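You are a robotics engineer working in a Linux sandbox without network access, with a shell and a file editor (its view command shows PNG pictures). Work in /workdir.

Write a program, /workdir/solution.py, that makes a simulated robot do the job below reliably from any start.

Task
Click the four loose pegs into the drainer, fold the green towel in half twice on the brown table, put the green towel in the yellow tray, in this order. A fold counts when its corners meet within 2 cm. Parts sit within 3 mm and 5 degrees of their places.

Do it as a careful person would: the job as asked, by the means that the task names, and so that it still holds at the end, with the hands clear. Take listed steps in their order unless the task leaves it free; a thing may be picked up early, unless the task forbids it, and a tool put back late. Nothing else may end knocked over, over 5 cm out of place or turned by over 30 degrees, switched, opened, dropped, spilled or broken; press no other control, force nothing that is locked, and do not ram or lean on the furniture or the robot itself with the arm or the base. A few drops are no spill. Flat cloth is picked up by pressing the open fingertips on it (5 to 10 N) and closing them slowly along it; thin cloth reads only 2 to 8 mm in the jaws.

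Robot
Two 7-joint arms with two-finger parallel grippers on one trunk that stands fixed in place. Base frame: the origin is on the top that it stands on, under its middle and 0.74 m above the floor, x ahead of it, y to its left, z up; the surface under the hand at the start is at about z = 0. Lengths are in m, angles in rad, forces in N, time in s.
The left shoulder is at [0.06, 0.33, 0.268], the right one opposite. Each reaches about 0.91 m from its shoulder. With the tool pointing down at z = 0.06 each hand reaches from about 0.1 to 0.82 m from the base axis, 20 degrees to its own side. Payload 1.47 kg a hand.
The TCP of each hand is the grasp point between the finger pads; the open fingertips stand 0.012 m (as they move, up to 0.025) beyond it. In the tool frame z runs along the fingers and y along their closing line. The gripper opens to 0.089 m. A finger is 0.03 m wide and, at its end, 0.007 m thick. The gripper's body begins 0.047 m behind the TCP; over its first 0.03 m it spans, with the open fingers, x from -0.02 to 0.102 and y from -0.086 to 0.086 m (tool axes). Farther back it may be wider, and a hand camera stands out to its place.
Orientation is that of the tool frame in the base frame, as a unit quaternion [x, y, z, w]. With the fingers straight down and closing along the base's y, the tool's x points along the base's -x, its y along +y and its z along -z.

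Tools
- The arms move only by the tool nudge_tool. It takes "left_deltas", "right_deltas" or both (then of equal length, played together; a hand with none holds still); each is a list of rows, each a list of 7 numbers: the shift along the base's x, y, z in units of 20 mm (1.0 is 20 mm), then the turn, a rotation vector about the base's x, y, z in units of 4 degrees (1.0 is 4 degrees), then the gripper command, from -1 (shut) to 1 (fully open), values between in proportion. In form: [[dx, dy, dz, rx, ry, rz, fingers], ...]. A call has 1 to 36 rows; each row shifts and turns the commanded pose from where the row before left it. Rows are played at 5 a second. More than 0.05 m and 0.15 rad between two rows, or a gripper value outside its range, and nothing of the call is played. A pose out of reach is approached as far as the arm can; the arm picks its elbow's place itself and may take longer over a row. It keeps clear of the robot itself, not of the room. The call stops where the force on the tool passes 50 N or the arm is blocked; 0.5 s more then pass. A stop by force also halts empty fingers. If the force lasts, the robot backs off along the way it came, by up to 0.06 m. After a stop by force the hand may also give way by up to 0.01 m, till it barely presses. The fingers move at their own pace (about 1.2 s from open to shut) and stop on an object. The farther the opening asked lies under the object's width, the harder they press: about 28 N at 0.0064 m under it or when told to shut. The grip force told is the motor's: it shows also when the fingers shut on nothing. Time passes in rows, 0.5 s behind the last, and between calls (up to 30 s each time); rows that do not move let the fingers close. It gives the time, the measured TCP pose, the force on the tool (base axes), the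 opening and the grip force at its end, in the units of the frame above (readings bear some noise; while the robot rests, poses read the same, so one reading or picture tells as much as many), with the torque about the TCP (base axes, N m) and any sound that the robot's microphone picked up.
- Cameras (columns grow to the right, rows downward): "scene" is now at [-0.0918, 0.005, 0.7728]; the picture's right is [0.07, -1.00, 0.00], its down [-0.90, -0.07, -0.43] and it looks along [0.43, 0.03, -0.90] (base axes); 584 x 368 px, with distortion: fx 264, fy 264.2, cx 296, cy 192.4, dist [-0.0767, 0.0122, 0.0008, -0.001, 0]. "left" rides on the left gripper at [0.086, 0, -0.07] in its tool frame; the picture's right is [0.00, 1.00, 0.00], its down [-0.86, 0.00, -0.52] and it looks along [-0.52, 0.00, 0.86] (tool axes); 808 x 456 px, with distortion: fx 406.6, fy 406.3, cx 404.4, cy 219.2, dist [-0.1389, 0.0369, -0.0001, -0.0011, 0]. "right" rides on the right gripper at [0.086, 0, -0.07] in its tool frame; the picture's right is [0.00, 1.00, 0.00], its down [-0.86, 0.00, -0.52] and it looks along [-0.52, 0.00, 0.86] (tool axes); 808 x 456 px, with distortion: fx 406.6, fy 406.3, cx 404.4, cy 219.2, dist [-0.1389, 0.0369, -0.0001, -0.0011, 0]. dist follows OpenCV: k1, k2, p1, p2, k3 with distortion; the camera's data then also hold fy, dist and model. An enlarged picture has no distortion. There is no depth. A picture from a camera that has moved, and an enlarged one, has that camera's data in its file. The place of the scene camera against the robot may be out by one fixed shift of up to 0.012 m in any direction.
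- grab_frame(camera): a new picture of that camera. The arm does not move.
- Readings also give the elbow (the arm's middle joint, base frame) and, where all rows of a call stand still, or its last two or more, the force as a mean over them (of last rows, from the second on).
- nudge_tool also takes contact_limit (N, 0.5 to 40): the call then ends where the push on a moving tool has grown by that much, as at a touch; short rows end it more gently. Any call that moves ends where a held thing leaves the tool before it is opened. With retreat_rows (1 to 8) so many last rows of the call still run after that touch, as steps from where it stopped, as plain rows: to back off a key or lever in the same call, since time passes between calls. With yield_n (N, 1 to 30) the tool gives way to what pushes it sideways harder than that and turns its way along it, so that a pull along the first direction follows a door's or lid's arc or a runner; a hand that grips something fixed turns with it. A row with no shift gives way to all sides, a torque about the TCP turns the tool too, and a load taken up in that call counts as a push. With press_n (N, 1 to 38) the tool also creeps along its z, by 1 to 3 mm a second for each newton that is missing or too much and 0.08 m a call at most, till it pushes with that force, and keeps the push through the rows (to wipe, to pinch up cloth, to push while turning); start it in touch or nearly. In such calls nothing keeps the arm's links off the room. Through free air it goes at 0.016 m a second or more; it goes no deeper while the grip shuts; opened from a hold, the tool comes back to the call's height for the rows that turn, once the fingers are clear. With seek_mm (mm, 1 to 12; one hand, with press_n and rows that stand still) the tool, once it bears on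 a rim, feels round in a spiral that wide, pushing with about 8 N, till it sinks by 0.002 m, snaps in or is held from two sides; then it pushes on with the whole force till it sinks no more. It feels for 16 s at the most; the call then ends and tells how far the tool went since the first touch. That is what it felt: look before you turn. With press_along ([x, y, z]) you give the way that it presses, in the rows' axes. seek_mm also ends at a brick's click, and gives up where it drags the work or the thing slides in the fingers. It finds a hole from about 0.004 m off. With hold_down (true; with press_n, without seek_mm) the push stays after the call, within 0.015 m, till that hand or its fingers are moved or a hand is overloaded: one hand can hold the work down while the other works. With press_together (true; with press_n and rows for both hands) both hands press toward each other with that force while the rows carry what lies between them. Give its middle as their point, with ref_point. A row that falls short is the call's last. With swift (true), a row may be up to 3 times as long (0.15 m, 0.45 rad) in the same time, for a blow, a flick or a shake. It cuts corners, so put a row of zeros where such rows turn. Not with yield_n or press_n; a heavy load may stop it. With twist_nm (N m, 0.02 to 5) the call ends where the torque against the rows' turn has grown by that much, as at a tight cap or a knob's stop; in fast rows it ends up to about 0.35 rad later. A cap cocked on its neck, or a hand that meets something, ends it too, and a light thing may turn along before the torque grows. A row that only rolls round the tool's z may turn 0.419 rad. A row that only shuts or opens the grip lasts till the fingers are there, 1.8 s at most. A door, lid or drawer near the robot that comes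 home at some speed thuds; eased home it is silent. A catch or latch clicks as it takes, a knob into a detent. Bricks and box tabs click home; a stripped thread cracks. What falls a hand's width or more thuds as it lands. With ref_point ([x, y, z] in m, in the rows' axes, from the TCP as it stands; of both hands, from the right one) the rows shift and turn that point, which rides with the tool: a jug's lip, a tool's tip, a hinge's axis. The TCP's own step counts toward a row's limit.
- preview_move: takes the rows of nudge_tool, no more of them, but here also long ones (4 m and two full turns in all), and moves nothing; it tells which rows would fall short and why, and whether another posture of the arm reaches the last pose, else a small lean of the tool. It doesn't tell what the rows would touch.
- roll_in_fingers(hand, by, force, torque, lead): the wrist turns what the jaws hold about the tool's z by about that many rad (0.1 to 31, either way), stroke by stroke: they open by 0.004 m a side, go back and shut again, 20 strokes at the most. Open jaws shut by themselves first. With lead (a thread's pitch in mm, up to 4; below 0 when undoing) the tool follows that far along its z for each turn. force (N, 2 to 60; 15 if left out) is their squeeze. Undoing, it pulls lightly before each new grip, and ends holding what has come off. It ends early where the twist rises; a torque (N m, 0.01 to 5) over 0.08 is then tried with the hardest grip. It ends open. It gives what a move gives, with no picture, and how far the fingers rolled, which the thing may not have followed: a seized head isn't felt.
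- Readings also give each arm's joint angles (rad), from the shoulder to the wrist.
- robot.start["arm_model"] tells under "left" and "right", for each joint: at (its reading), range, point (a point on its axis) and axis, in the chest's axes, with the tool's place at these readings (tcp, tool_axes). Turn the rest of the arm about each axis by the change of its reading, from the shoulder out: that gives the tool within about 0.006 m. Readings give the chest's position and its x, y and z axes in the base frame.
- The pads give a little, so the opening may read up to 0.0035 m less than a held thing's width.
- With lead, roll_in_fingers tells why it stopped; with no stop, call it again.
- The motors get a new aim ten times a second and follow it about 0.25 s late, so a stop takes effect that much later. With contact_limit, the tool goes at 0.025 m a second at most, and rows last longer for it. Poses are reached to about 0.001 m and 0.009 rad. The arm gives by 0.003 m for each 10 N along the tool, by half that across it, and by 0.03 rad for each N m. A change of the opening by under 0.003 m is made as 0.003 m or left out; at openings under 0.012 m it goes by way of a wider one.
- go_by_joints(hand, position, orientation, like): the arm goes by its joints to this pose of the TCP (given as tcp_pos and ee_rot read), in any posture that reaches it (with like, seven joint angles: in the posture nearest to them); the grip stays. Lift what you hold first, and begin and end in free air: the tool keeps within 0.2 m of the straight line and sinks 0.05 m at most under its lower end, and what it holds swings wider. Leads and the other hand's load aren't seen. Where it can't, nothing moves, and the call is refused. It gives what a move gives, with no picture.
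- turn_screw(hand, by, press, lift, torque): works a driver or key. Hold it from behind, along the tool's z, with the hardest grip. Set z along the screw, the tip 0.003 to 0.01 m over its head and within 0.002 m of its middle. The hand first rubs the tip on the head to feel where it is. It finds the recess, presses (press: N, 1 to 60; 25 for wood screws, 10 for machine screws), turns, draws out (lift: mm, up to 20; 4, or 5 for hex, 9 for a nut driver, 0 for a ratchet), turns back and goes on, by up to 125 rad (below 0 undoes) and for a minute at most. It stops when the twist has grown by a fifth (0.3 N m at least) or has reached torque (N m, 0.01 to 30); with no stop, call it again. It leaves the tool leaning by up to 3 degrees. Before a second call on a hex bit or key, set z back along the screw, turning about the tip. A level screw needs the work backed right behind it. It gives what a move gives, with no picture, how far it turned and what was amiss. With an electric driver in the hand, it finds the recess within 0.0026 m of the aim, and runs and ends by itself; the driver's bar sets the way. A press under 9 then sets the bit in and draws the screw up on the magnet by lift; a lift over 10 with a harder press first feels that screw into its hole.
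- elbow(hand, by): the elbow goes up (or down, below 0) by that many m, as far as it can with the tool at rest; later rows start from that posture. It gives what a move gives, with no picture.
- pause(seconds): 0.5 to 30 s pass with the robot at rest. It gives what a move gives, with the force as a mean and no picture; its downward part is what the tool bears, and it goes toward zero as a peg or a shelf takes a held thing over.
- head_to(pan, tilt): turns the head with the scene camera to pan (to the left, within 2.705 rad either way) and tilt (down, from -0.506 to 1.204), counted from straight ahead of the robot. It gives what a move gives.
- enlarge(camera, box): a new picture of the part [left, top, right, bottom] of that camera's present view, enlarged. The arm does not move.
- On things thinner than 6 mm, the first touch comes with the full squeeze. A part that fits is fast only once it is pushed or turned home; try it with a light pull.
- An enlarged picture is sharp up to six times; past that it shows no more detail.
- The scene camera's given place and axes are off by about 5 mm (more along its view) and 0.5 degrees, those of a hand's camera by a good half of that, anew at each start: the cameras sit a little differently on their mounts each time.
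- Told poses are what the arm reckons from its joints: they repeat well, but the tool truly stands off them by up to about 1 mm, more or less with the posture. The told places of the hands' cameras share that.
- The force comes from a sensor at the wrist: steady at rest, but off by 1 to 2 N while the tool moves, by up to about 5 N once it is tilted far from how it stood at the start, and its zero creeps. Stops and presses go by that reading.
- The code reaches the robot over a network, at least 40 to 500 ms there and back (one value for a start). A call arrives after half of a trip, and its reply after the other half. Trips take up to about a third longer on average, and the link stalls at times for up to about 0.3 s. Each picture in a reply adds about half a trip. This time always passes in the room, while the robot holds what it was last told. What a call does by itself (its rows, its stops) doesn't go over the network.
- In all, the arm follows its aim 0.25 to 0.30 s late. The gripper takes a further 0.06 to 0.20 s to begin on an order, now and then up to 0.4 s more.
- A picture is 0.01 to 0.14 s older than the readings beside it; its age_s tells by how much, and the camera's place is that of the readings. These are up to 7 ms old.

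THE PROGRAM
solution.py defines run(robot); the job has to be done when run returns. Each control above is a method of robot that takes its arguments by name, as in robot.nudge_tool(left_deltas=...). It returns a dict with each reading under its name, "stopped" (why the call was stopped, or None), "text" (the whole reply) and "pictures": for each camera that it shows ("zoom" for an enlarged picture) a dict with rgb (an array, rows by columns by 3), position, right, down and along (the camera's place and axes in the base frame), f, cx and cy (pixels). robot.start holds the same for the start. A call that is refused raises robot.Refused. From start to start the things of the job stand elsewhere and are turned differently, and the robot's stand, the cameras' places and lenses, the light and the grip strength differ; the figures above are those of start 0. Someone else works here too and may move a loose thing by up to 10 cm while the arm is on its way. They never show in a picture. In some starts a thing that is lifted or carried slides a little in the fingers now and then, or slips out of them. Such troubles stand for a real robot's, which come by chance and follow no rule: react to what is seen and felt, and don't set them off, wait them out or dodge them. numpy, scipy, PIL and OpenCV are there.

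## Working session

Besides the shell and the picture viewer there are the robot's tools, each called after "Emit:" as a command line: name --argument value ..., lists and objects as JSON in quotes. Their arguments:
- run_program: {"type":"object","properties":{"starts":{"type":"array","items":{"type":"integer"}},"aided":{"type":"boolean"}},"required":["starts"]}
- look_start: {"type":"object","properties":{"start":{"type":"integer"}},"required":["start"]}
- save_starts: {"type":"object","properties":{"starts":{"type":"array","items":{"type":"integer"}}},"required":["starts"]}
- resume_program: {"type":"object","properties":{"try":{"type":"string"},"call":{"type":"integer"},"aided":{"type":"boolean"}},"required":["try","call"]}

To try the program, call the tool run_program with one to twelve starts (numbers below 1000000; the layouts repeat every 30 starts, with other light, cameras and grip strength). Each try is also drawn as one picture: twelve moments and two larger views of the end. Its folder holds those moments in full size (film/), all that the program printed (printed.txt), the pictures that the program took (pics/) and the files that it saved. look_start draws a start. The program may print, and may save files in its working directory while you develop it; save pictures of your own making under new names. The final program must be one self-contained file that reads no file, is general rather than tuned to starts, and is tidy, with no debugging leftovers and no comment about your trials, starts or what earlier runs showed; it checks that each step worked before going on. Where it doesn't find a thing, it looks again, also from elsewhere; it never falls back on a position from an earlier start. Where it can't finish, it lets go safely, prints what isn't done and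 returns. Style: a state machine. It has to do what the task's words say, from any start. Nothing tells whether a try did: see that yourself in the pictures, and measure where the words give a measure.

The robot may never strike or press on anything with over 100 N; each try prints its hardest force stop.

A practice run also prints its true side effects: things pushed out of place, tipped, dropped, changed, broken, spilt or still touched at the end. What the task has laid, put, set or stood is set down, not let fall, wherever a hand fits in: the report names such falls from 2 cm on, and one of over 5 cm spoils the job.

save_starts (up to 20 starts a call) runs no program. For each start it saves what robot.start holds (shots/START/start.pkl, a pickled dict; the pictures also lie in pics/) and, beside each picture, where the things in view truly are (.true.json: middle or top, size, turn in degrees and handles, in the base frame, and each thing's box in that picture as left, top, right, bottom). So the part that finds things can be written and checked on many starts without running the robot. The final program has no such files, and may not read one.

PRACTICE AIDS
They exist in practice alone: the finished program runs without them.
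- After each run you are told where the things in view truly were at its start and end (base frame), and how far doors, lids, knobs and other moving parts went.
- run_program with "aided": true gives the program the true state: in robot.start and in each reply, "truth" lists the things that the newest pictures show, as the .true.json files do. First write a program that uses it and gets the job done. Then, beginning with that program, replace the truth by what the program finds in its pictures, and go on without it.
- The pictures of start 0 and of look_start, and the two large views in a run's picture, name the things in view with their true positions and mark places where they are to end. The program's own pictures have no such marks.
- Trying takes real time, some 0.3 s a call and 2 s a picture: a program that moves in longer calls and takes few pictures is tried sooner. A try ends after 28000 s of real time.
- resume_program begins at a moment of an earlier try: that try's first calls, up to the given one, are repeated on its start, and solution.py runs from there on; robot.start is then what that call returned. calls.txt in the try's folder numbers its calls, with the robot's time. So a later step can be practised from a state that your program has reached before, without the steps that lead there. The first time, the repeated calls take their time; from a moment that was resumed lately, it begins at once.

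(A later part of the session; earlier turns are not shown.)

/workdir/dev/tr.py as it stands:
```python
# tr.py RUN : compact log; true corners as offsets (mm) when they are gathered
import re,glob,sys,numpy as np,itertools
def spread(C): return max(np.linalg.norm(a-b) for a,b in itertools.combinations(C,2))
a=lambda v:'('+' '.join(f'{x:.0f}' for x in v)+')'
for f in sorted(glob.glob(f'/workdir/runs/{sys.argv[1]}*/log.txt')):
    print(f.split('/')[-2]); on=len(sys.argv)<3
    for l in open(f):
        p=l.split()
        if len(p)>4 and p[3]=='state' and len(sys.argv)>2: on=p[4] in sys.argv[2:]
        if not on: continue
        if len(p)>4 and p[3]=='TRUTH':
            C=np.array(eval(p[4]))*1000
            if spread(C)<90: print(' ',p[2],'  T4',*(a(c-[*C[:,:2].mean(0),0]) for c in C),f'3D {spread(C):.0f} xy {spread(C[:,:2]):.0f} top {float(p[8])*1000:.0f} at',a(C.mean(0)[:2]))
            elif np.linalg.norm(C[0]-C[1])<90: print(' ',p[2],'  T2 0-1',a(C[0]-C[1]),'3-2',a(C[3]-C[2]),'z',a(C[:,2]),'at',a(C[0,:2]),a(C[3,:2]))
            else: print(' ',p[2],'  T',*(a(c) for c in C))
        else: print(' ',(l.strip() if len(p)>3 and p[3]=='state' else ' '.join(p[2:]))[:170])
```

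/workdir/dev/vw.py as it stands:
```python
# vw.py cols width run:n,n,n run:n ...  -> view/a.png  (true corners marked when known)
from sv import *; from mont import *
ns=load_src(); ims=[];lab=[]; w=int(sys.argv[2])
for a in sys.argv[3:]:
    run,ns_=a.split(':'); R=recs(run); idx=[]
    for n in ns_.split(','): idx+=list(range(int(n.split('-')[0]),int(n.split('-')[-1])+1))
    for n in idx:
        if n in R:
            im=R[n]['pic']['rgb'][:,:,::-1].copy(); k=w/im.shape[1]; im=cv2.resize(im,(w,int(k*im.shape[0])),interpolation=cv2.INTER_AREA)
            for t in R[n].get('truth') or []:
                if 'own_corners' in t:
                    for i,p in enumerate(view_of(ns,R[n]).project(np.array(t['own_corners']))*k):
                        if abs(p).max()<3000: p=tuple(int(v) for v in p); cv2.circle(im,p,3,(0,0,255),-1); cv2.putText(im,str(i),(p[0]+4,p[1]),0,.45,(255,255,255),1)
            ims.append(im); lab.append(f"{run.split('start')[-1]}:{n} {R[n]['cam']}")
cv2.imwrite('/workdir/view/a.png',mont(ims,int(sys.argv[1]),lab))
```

View /workdir/view/a.png

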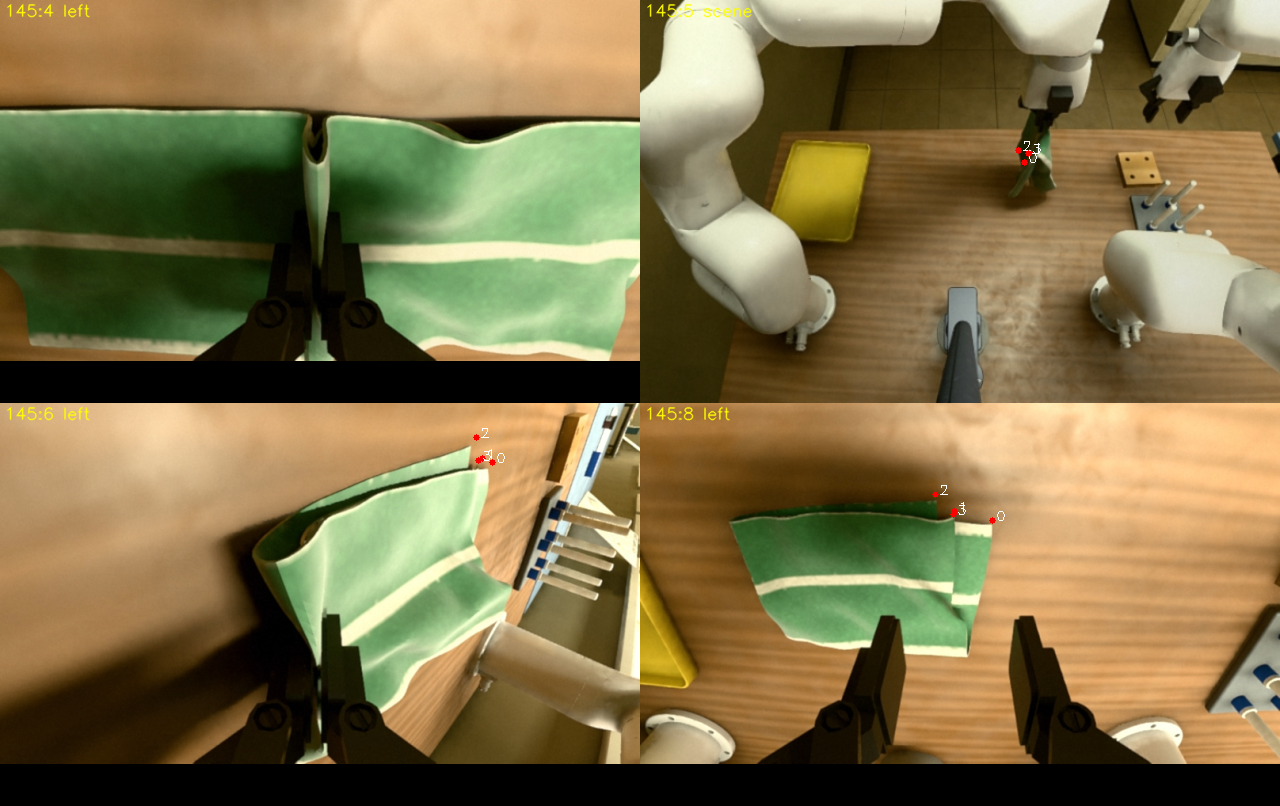

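```bash
cd /workdir
for s in 120 135 145; do python dev/tr.py 029_start$s fold_twice carry | head -12 | cut -c1-150; done
```

```text
029_start120
  c299 t519 v57 state fold_twice 990
  v58   T2 0-1 (14 0 6) 3-2 (-18 -9 14) z (7 1 1 15) at (398 -77) (402 259)
  v58 strip ([0.3435,0.1011] 1.53 [0.3849,0.1444]) 0.05186
  v59 end [0.3549,0.2779] 0.03384 width 0.1562
  v60 end [0.3277,-0.0958] -0.0478 width 0.1437
  v60 pinched left (0.045 0.06 5 1) (0.0234 0.0108 15.6 0.0108) [0.3277,-0.054,0.0272] w 0.0028
  v61   T4 (5 -26 36) (-12 -18 11) (13 23 1) (-5 20 16) 3D 61 xy 50 top 43 at (403 249)
  c313 t548 v61 state carry 1047
  v63   T4 (13 12 11) (-14 -20 24) (7 0 1) (-7 6 4) 3D 44 xy 42 top 31 at (409 272)
  v63 folded ([0.3519,0.2144] 1.539 [0.2014,0.153]) 0.02791
  v64 stack ([0.4146,0.2846] -2.388 2.069)
029_start135
  c210 t370 v40 state fold_twice 905
  v41   T2 0-1 (9 -15 5) 3-2 (18 25 -26) z (8 3 27 1) at (420 -377) (419 -9)
  v41 strip ([0.3633,-0.1863] 1.571 [0.3855,0.1395]) 0.05224
  v42 end [0.3538,-0.3774] -0.06225 width 0.139
  v43 end [0.3538,-0.0046] 0.03615 width 0.139
  v43 pinched right (0.045 0.06 5 1) (0.0239 0.0115 17.6 0.0115) [0.3524,-0.0465,0.027] w 0.0103
  v44   T4 (15 -25 8) (6 -10 3) (-19 -9 24) (-1 43 8) 3D 70 xy 70 top 33 at (405 -352)
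  c224 t398 v44 state carry 955
  v46   T4 (12 -8 8) (3 7 2) (-12 -9 9) (-4 9 25) 3D 29 xy 24 top 30 at (408 -369)
  v46 folded ([0.3671,-0.2806] 1.581 [0.1929,0.1485]) 0.02547
  v47 stack ([0.4184,-0.3742] 2.367 1.76)
029_start145
  c249 t419 v50 state fold_twice 821
  v51   T2 0-1 (34 -20 -1) 3-2 (24 -21 -21) z (1 2 22 1) at (455 -185) (459 159)
  v51 strip ([0.3969,0.01] 1.493 [0.3834,0.1634]) 0.05775
  v52 end [0.4029,0.1943] 0.02045 width 0.1545
  v53 end [0.3747,-0.1821] -0.003131 width 0.1517
  v53 pinched left (0.045 0.06 5 1) (0.0233 0.0125 16.2 0.0125) [0.3787,-0.1409,0.026] w 0.0116
  v54   T2 0-1 (33 -55 -4) 3-2 (24 -21 -21) z (13 17 22 1) at (467 77) (459 159)
  c263 t450 v54 state carry 868
  v56   T2 0-1 (32 -82 -11) 3-2 (26 -24 -20) z (13 24 21 1) at (467 77) (459 159)
  v56 folded ([0.4059,0.0975] 1.469 [0.2062,0.1697]) 0.0316
  v57 stack ([0.4438,0.1914] -2.458 8)
```

```bash
cd /workdir/dev; python vw.py 3 560 029_start120:61 029_start135:44 029_start145:54 029_start120:64 029_start135:47 029_start145:57
```

```text
(no output)
```

View /workdir/view/a.png

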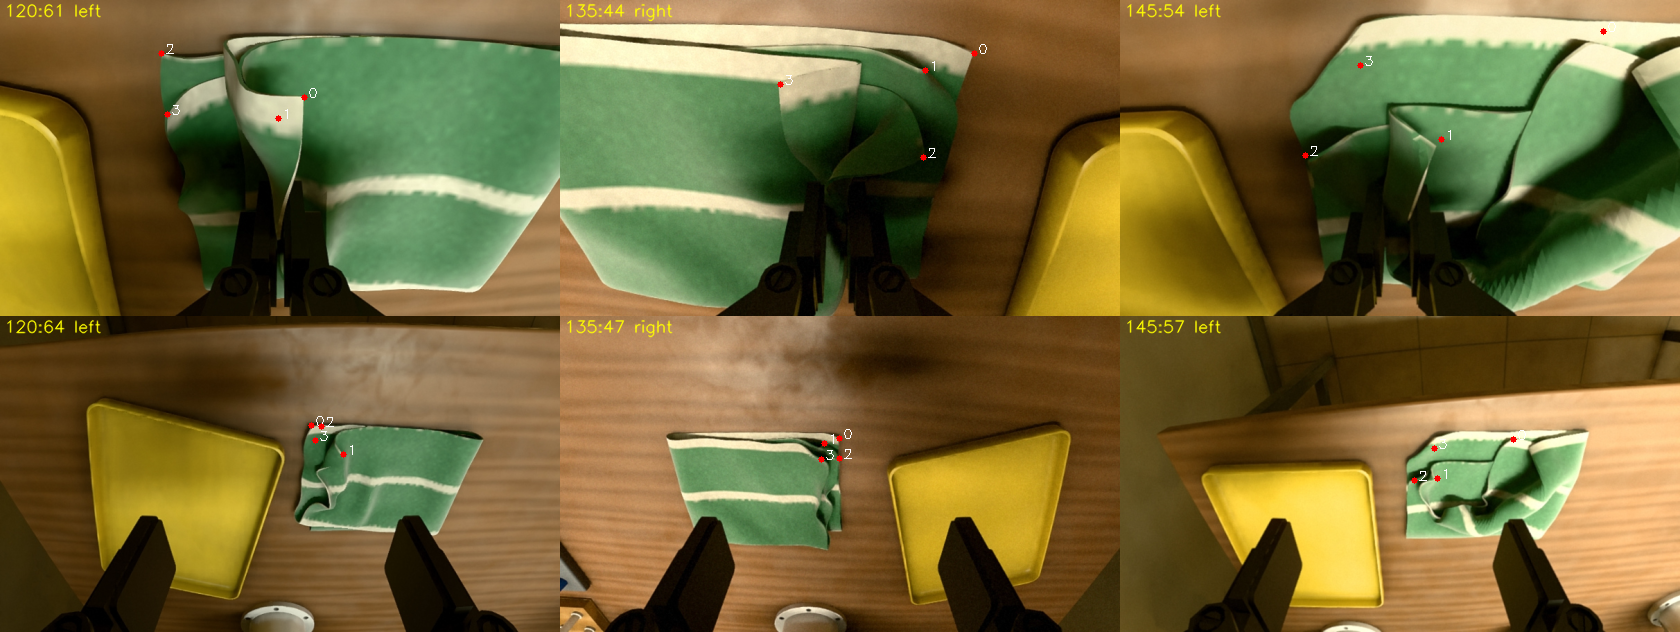

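```bash
cd /workdir; wc -l src/* dev/*.py
```

```text
    61 src/00_head.py
   164 src/10_camera.py
   214 src/20_motion.py
   203 src/30_things.py
   100 src/40_towel.py
    57 src/50_job.py
   139 src/55_pegs.py
   131 src/58_room.py
   243 src/60_spread.py
   141 src/65_fold.py
    31 src/90_run.py
     7 dev/build.py
    21 dev/chk1.py
     9 dev/crop.py
     4 dev/ed.py
    62 dev/fit_fingers.py
    18 dev/flow.py
    16 dev/folds.py
    29 dev/layouts.py
    70 dev/lib0.py
    25 dev/mock.py
    22 dev/mock2.py
    12 dev/mont.py
   149 dev/old_65_fold.py
    37 dev/rec.py
    13 dev/res.py
    12 dev/show.py
    41 dev/sv.py
    12 dev/t1.py
    19 dev/t_cloth.py
    30 dev/t_corner.py
     6 dev/t_lay.py
    40 dev/t_pegs.py
    12 dev/t_plan.py
    18 dev/t_survey.py
    16 dev/tr.py
    15 dev/vw.py
    38 dev/x_cloth.py
    28 dev/x_line.py
    34 dev/x_pin2.py
    48 dev/x_pinch.py
    19 dev/x_two.py
    11 dev/zc.py
  2377 total
```

```bash
cd /workdir; cat src/00_head.py src/10_camera.py src/20_motion.py
```

```text
"""Click four pegs into the drainer, spread and fold the towel twice, and lay it in the tray."""
import contextlib
import itertools
from collections import namedtuple
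from functools import cached_property

import cv2
import numpy as np
from scipy import ndimage, optimize
from scipy.spatial.transform import Rotation

# ---------------------------------------------------------------- the robot (m, rad)
HANDS = ("left", "right")
SIDE = {"left": 1.0, "right": -1.0}
OTHER = {"left": "right", "right": "left"}
BASE = {hand: np.array([0.06, 0.33 * SIDE[hand]]) for hand in HANDS}
SHOULDER_Z = 0.268
WRIST_BACK, WRIST_ASIDE = 0.247, 0.076      # the wrist's middle, from the TCP
WRIST_RANGE = (0.21, 0.615)                 # its comfortable distances from the shoulder
UPPER_ARM, FOREARM = 0.298, 0.351
ELBOW_BACK = 0.14                           # how far the elbow may go behind the shoulder
MAX_OPENING = 0.089
ROW_SHIFT, ROW_TURN, MAX_ROWS = 0.02, np.radians(4.0), 36
UP = np.array([0.0, 0.0, 1.0])


class Setback(Exception):
    """A step did not work; the state machine looks again and decides how to go on."""


class Slipped(Setback):
    """What was held has left the fingers."""


def wrap(angle):
    return (angle + np.pi) % (2 * np.pi) - np.pi


def unit(vector):
    return np.asarray(vector, float) / np.maximum(np.linalg.norm(vector, axis=-1, keepdims=True), 1e-9)


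def heading(vector):
    return np.arctan2(vector[1], vector[0])


def direction(angle):
    return np.stack([np.cos(angle), np.sin(angle)], -1)


def across(vector):
    return np.asarray(vector)[..., 1::-1] * (-1.0, 1.0)


def at(xy, z):
    xy = np.asarray(xy, float)[..., :2]
    return np.concatenate([xy, np.broadcast_to(z, xy.shape[:-1])[..., None]], -1)


def distance(a, b):
    return float(np.linalg.norm(np.asarray(a, float) - np.asarray(b, float)))
# ---------------------------------------------------------------- cameras
CAMERA_PLACE = np.array([0.086, 0.0, -0.07])
CAMERA_AXES = np.array([[0.0, 1.0, 0.0], [-0.8564, 0.0, -0.5163], [-0.5163, 0.0, 0.8564]])
MOUNT_SPREAD = np.array([0.0016, 0.0016, 0.004, 0.004, 0.004, 0.004])
# Edges of a fully open finger as its camera sees them (tool axes), with the number of points taken on each.
FINGER_EDGES = (((0.015, 0.0521, -0.002), (0.015, 0.0521, 0.0087), 8),
                ((0.015, 0.0511, 0.0107), (0.015, 0.0481, 0.0107), 4),
                ((0.011, 0.0445, 0.0105), (-0.011, 0.0445, 0.0105), 10),
                ((-0.0145, 0.0445, 0.0065), (-0.0145, 0.0445, -0.016), 10))


class View:
    """A picture with its camera's geometry; shift and turn (base axes) correct the told place and axes."""

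    def __init__(self, picture, shift=0.0, turn=np.eye(3)):
        self.rgb = np.ascontiguousarray(picture["rgb"], np.uint8)
        self.shift, self.turn = shift, turn
        self.axes = np.array([picture[key] for key in ("right", "down", "along")], float) @ turn.T
        self.position = np.array(picture["position"], float) + shift
        self.focal = np.array([picture["f"], picture.get("fy", picture["f"])], float)
        self.centre = np.array([picture["cx"], picture["cy"]], float)
        self.dist = np.array(picture.get("dist", np.zeros(5)), float)
        self.size = np.array(self.rgb.shape[1::-1])

    def _distort(self, xy):
        k1, k2, p1, p2, k3 = self.dist
        x, y = xy[..., 0], xy[..., 1]
        r2 = np.minimum(x * x + y * y, 3.0)
        gain = 1 + r2 * (k1 + r2 * (k2 + r2 * k3))
        return np.stack([x * gain + 2 * p1 * x * y + p2 * (r2 + 2 * x * x),
                         y * gain + p1 * (r2 + 2 * y * y) + 2 * p2 * x * y], -1)

    def project_local(self, local):
        depth = np.maximum(local[..., 2:], 1e-4)
        return self._distort(local[..., :2] / depth) * self.focal + self.centre

    def project(self, points):
        return self.project_local((np.asarray(points, float) - self.position) @ self.axes.T)

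    def rays(self, pixels):
        seen = (np.asarray(pixels, float) - self.centre) / self.focal
        xy = seen.copy()
        for _ in range(12):
            xy += seen - self._distort(xy)
        return np.concatenate([xy, np.ones_like(xy[..., :1])], -1) @ self.axes

    def on_level(self, pixels, z=0.0):
        """Where the pixels' rays meet the level z, as x and y."""
        rays = self.rays(pixels)
        return self.position[:2] + rays[..., :2] * (z - self.position[2]) / np.minimum(rays[..., 2:], -1e-3)

    def shows(self, pixels, margin=0.0):
        return np.all((pixels >= margin) & (pixels <= self.size - 1 - margin), -1)

    def sample(self, image, points, outside=0.0):
        return sample(image, self.project(points), outside)

    @cached_property
    def colours(self):
        """Red, green and blue, lightly smoothed."""
        return cv2.split(cv2.GaussianBlur(self.rgb.astype(np.float32), (0, 0), 0.8))

    @cached_property
    def edge_tensor(self):
        tones = [16 * np.sqrt(plane + 4) for plane in self.colours]
        du = [cv2.Sobel(plane, -1, 1, 0, scale=0.125) for plane in tones]
        dv = [cv2.Sobel(plane, -1, 0, 1, scale=0.125) for plane in tones]
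        return cv2.merge([sum(a * b for a, b in zip(*pair)) for pair in ((du, du), (du, dv), (dv, dv))])

    def edge_match(self, points, tangents):
        """From -1 to 1 for each point of an outline: how well the picture shows an edge that runs its way."""
        pixels = self.project(points)
        run = self.project(points + 1e-3 * tangents) - pixels
        u, v = np.moveaxis(run / (np.linalg.norm(run, axis=-1, keepdims=True) + 1e-9), -1, 0)
        uu, uv, vv = np.moveaxis(sample(self.edge_tensor, pixels), -1, 0)
        along = np.maximum(uu * u * u + 2 * uv * u * v + vv * v * v, 0)
        over, along = np.sqrt(np.maximum(uu + vv - along, 0)), np.sqrt(along)
        return (over - along) / (over + along + 7.0)


def hand_view(picture, tcp, mount):
    """A hand camera's picture, tied to the TCP's reading; mount corrects the camera in its own axes."""
    told = View(picture)
    place = tcp + (CAMERA_AXES @ CAMERA_PLACE + mount[:3]) @ told.axes
    return View(picture, place - told.position, Rotation.from_rotvec(mount[3:] @ told.axes).as_matrix())


def find_mount(view):
    """How a hand's camera truly sits, from the outline of its open fingers; None if that is not clear."""
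    starts, ways, sides = (np.array(part) for part in zip(*[
        ((np.add(a, share * np.subtract(b, a))) * (1, side, 1), np.subtract(b, a) * (1, side, 1), side)
        for side in (-1, 1) for a, b, count in FINGER_EDGES for share in np.linspace(0, 1, count)]))

    def project(points, scaled):
        mount = scaled * MOUNT_SPREAD
        local = (points - CAMERA_PLACE) @ CAMERA_AXES.T - mount[:3]
        return view.project_local(local @ Rotation.from_rotvec(mount[3:]).as_matrix())

    pixels = project(starts, np.zeros(6))
    tangents = project(starts + 0.01 * ways, np.zeros(6)) - pixels
    normals = tangents[:, ::-1] * (-1, 1) * (sides / np.linalg.norm(tangents, axis=1))[:, None]
    grey = cv2.GaussianBlur(view.rgb.mean(2).astype(np.float32), (0, 0), 1.0)

    def rise(image, places):
        return sample(image, places + normals) - sample(image, places - normals)

    shifts = np.array(list(itertools.product(range(-30, 31), repeat=2)))[:, None]
    votes = np.clip(rise(np.log(grey + 25), pixels + shifts), -0.1, 0.15)
    for side in (-1, 1):
        pixels[sides == side] += shifts[votes[:, sides == side].sum(1).argmax(), 0]
    steps = np.arange(-4, 4.01, 0.1)[:, None] * np.ones(len(pixels))
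    for _ in range(3):
        rises = rise(grey, pixels + steps[..., None] * normals)
        edges = pixels + np.average(steps, 0, np.maximum(rises - 0.5 * rises.max(0), 1e-9))[:, None] * normals
        clear = rises.max(0) > 3
        fit = optimize.least_squares(lambda m: np.r_[((project(starts, m) - edges) * normals).sum(1)[clear] / 0.6, m],
                                     np.zeros(6), loss="soft_l1")
        pixels = project(starts, fit.x)
    good = np.sum(np.abs(fit.fun[:-6]) < 1.5) > 0.62 * len(clear) and np.abs(fit.x).max() < 4.5
    return fit.x * MOUNT_SPREAD if good else None


def sample(image, pixels, outside=0.0):
    """Bilinear values of an image at any array of pixels."""
    flat = np.clip(pixels, -1e4, 1e4).reshape(-1, 2).astype(np.float32)
    count = len(flat)
    flat = np.resize(flat, (-(-count // 1024), 1024, 2))
    values = cv2.remap(image, flat, None, cv2.INTER_LINEAR, borderValue=(outside,) * 4)
    return values.reshape((-1,) + image.shape[2:])[:count].reshape(pixels.shape[:-1] + image.shape[2:])


class Grid:
    """A map of part of the table: columns run along x, rows along y."""

    def __init__(self, low, high, step):
        self.low, self.step = np.array(low, float), step
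        counts = np.ceil((np.array(high) - self.low) / step).astype(int) + 1
        self.xy = self.low + step * np.stack(np.meshgrid(np.arange(counts[0]), np.arange(counts[1])), -1)
        self.shape = self.xy.shape[:2]

    def level(self, z):
        return np.concatenate([self.xy, np.full(self.shape + (1,), z)], -1)

    def cell(self, xy):
        return (np.asarray(xy, float) - self.low) / self.step

    def place(self, cell):
        return self.low + self.step * np.asarray(cell, float)


def climb(score, start, steps, rounds=4, reach=2):
    """Maximises score (of an array of parameter sets) on ever finer grids; gives the parameters and their score."""
    best, steps = np.array(start, float), np.array(steps, float)
    for _ in range(rounds):
        trials = best + steps * np.array(list(itertools.product(range(-reach, reach + 1), repeat=len(best))))
        scores = score(trials)
        best, steps, reach = trials[scores.argmax()], steps / 2, min(reach, 2)
    return best, float(scores.max())


def peaks(values, radius, count):
    """Cells (column, row) of the highest local maxima of a map."""
    rows, columns = np.nonzero((values == ndimage.maximum_filter(values, 2 * radius + 1)) & (values > 0))
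    return np.stack([columns, rows], 1)[np.argsort(-values[rows, columns])[:count]]
# ---------------------------------------------------------------- moving the arms
class Pose(namedtuple("Pose", "p az lean", defaults=(np.zeros(2),))):
    """The TCP's place; az: where the hand's camera side points; lean: where to and how far the fingers slant."""

    def rotation(self):
        return slant(self.lean) * Rotation.from_euler("yz", [np.pi, self.az - np.pi])


def slant(lean):
    return Rotation.from_rotvec(at(-across(lean), 0.0))


def radial(hand, point):
    """Direction from the arm's base to a point."""
    return heading(np.asarray(point)[:2] - BASE[hand])


def lean_needed(hand, place):
    """The least outward lean (inward below zero) that keeps the wrist well within reach and the elbow off the wall."""
    leans = np.radians(sorted(range(-44, 61, 2), key=abs))
    out = distance(place[:2], BASE[hand]) - WRIST_BACK * np.sin(leans) - WRIST_ASIDE * np.cos(leans)
    up = place[2] - SHOULDER_Z + WRIST_BACK * np.cos(leans) - WRIST_ASIDE * np.sin(leans)
    wrist = np.hypot(out, up)
    spread = np.arccos(np.clip((UPPER_ARM ** 2 + wrist ** 2 - FOREARM ** 2) / (2 * UPPER_ARM * wrist), -1, 1))
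    elbow = UPPER_ARM * np.cos(np.arctan2(up, out) + spread)
    return leans[np.argmin(np.abs(wrist - np.clip(wrist, *WRIST_RANGE)) + np.maximum(-ELBOW_BACK - elbow, 0))]


def easy(hand, place, az=None):
    """A pose at that place, as upright as the arm's reach allows; unless told, the camera points outward."""
    place, outward = np.asarray(place, float), radial(hand, place)
    return Pose(place, outward if az is None else az, lean_needed(hand, place) * direction(outward))


def unwound(hand, pose):
    """The same pose, its azimuth counted so that the last joint never has to pass its stop."""
    outward = radial(hand, pose.p)
    return pose._replace(az=outward + wrap(pose.az - outward))


def blend(a, b, share):
    return Pose(*(x + (y - x) * share for x, y in zip(a, b)))


def swing(hand, start, end, count=None):
    """Poses that lead from start to end round the arm's own base instead of across it."""
    first, turn = radial(hand, start.p), wrap(radial(hand, end.p) - radial(hand, start.p))
    count = count or int(abs(turn) / 0.45) + 1
    end, poses = unwound(hand, end), []
    for share in np.arange(1, count + 1) / count:
        reach = np.interp(share, (0, 1), [distance(pose.p[:2], BASE[hand]) for pose in (start, end)])
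        pose = blend(start, end, share)
        poses.append(pose._replace(p=at(BASE[hand] + reach * direction(first + share * turn), pose.p[2])))
    return poses


class Arms:
    """The robot's controls, with the newest readings kept."""

    def __init__(self, robot):
        self.robot = robot
        self.reading = robot.start
        self.heard = ""
        self.mount = {hand: np.zeros(6) for hand in HANDS}
        self.asked = {hand: 0.0 if self.squeeze(hand) > 3 else self.opening(hand) for hand in HANDS}

    def call(self, control, **arguments):
        try:
            reply = getattr(self.robot, control)(**arguments)
        except self.robot.Refused as refusal:
            raise Setback(f"{control} was refused: {refusal}") from None
        if "left_tcp_pos" in reply:
            self.reading = reply
        self.heard += str(reply.get("heard", ""))
        return reply

    # readings
    def place(self, hand):
        return np.array(self.reading[hand + "_tcp_pos"], float)

    def rotation(self, hand):
        return Rotation.from_quat(self.reading[hand + "_ee_rot"])

    def force(self, hand):
        return np.array(self.reading[hand + "_ft_force"], float)

    def opening(self, hand):
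        return float(self.reading[hand + "_gripper_width"])

    def squeeze(self, hand):
        return float(self.reading[hand + "_grasp_force"])

    def pose(self, hand):
        place, fingers = self.place(hand), self.rotation(hand).apply(UP)
        lean = unit(fingers[:2]) * np.arctan2(np.hypot(*fingers[:2]), -fingers[2])
        az = heading((slant(lean).inv() * self.rotation(hand)).apply((1.0, 0.0, 0.0)))
        wound = radial(hand, place) + SIDE[hand] * self.reading[hand + "_joint angles"][6]
        return Pose(place, wound + wrap(az - wound), lean)

    # pictures
    def picture(self, camera):
        return self.call("grab_frame", camera=camera)["pictures"][camera]

    def look(self, camera):
        picture = self.picture(camera)
        return hand_view(picture, self.place(camera), self.mount[camera]) if camera in HANDS else View(picture)

    def enlarge(self, camera, view, points, margin):
        """An enlarged picture of the part of the present view that holds the points."""
        pixels = view.project(points)
        low = np.clip(pixels.min(0) - margin, 0, view.size - 24)
        high = np.clip(pixels.max(0) + margin, low + 20, view.size - 1)
        reply = self.call("enlarge", camera=camera, box=[int(v) for v in (*low, *high)])
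        return View(reply["pictures"]["zoom"], view.shift, view.turn)

    # moves
    def _rows(self, ways, step):
        """Rows that take each hand through its poses, all hands in step."""
        tracks = {hand: [self.pose(hand)] for hand in ways}
        for stage in zip(*ways.values()):
            legs = {hand: (tracks[hand][-1], unwound(hand, pose)) for hand, pose in zip(ways, stage)}
            length = max(max(distance(a.p, b.p) / step, np.hypot(b.az - a.az, distance(a.lean, b.lean)) / (3.2 * step))
                         for a, b in legs.values())
            count = max(1, int(np.ceil(length - 0.02)))
            for hand, (a, b) in legs.items():
                tracks[hand] += [blend(a, b, k / count) for k in range(1, count + 1)]
        rows = {}
        for hand, track in tracks.items():
            turns = [self.rotation(hand)] + [pose.rotation() for pose in track[1:]]
            fingers = self.fingers(self.asked[hand])
            rows[hand] = [[*((b.p - a.p) / ROW_SHIFT), *((s * r.inv()).as_rotvec() / ROW_TURN), fingers]
                          for a, b, r, s in zip(track, track[1:], turns, turns[1:])]
        return rows

    @staticmethod
    def fingers(opening):
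        return float(np.clip(2 * opening / MAX_OPENING - 1, -1, 1))

    def play(self, rows, **options):
        """Plays rows; tells whether they ended at a touch that was asked for."""
        for first in range(0, len(next(iter(rows.values()))), MAX_ROWS):
            part = {hand + "_deltas": np.array(part[first:first + MAX_ROWS], float).tolist()
                    for hand, part in rows.items()}
            reply = self.call("nudge_tool", **part, **options)
            if reply["stopped"]:
                if "as much as was asked" in reply["stopped"]:
                    return True
                raise (Slipped if "left the tool" in reply["stopped"] else Setback)(reply["stopped"])
        return False

    def travel(self, ways, step=0.045, openings=None, slack=0.004, **options):
        """Moves one or both hands through lists of poses; tells whether a touch ended the move."""
        self.asked.update(openings or {})
        for _ in range(2):
            if self.play(self._rows(ways, step), **options):
                return True
            ways = {hand: way[-1:] for hand, way in ways.items() if distance(self.place(hand), way[-1].p) > slack}
            if not ways:
                return False
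        raise Setback(f"the {' and '.join(ways)} hand fell short of its aim")

    def go(self, hand, *poses, opening=None, **options):
        return self.travel({hand: poses}, openings=None if opening is None else {hand: opening}, **options)

    def swing_to(self, hand, pose, *then, **options):
        return self.go(hand, *swing(hand, self.pose(hand), pose), *then, **options)

    def press(self, hand, force, rows, shift=(0.0, 0.0), **options):
        """Pushes straight down with that force, meanwhile shifting sideways."""
        row = [*(np.asarray(shift) / rows / ROW_SHIFT), 0, 0, 0, 0, self.fingers(self.asked[hand])]
        self.play({hand: [row] * rows}, press_n=force, press_along=[0, 0, -1], **options)

    def shifted(self, hand, shift):
        pose = self.pose(hand)
        return pose._replace(p=pose.p + np.asarray(shift, float))

    def grip(self, openings):
        self.asked.update(openings)
        self.play({hand: [[0] * 6 + [self.fingers(opening)]] for hand, opening in openings.items()})

    def ease_fingers(self, towards, widths, **options):
        """Takes the fingers slowly through these openings; the finger on the side toward stays where it is."""
        self.asked.update({hand: widths[-1] for hand in towards})
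        with contextlib.suppress(Slipped):
            self.play({hand: [[*(toward * (before - width) / 2 / ROW_SHIFT), 0, 0, 0, 0, self.fingers(width)]
                              for before, width in zip([widths[0], *widths], widths)]
                       for hand, toward in towards.items()}, **options)

    def raise_elbows(self):
        """Brings an elbow that has drifted to the side, where there may be a wall, back over its arm."""
        for hand in HANDS:
            aside = across(direction(radial(hand, self.place(hand)))) @ (self.reading[hand + "_elbow"][:2] - BASE[hand])
            if abs(aside) > 0.08 and self.place(hand)[2] > 0.1:
                was = np.array(self.reading[hand + "_elbow"])
                self.call("elbow", hand=hand, by=0.25)
                note("elbow", hand, aside, was, np.array(self.reading[hand + "_elbow"]), self.place(hand))

    def reachable(self, ways):
        """Asks the robot whether the hands can go through these poses from where they are."""
        rows = self._rows(ways, 0.3)
        try:
            reply = self.call("preview_move", **{hand + "_deltas": np.array(part).tolist() for hand, part in rows.items()})
        except Setback:
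            return False
        return "fall short" not in reply["text"]

    def take_posture(self, hand, pose):
        """Goes to a pose by the joints, into the posture with the elbow straight up."""
        outward = radial(hand, pose.p)
        like = [-SIDE[hand] * outward, -0.5, 0.0, 2.1, 0.0, 1.4, SIDE[hand] * wrap(pose.az - outward)]
        reply = self.call("go_by_joints", hand=hand, position=pose.p.tolist(),
                          orientation=pose.rotation().as_quat().tolist(), like=like)
        if reply["stopped"]:
            raise Setback(reply["stopped"])
```

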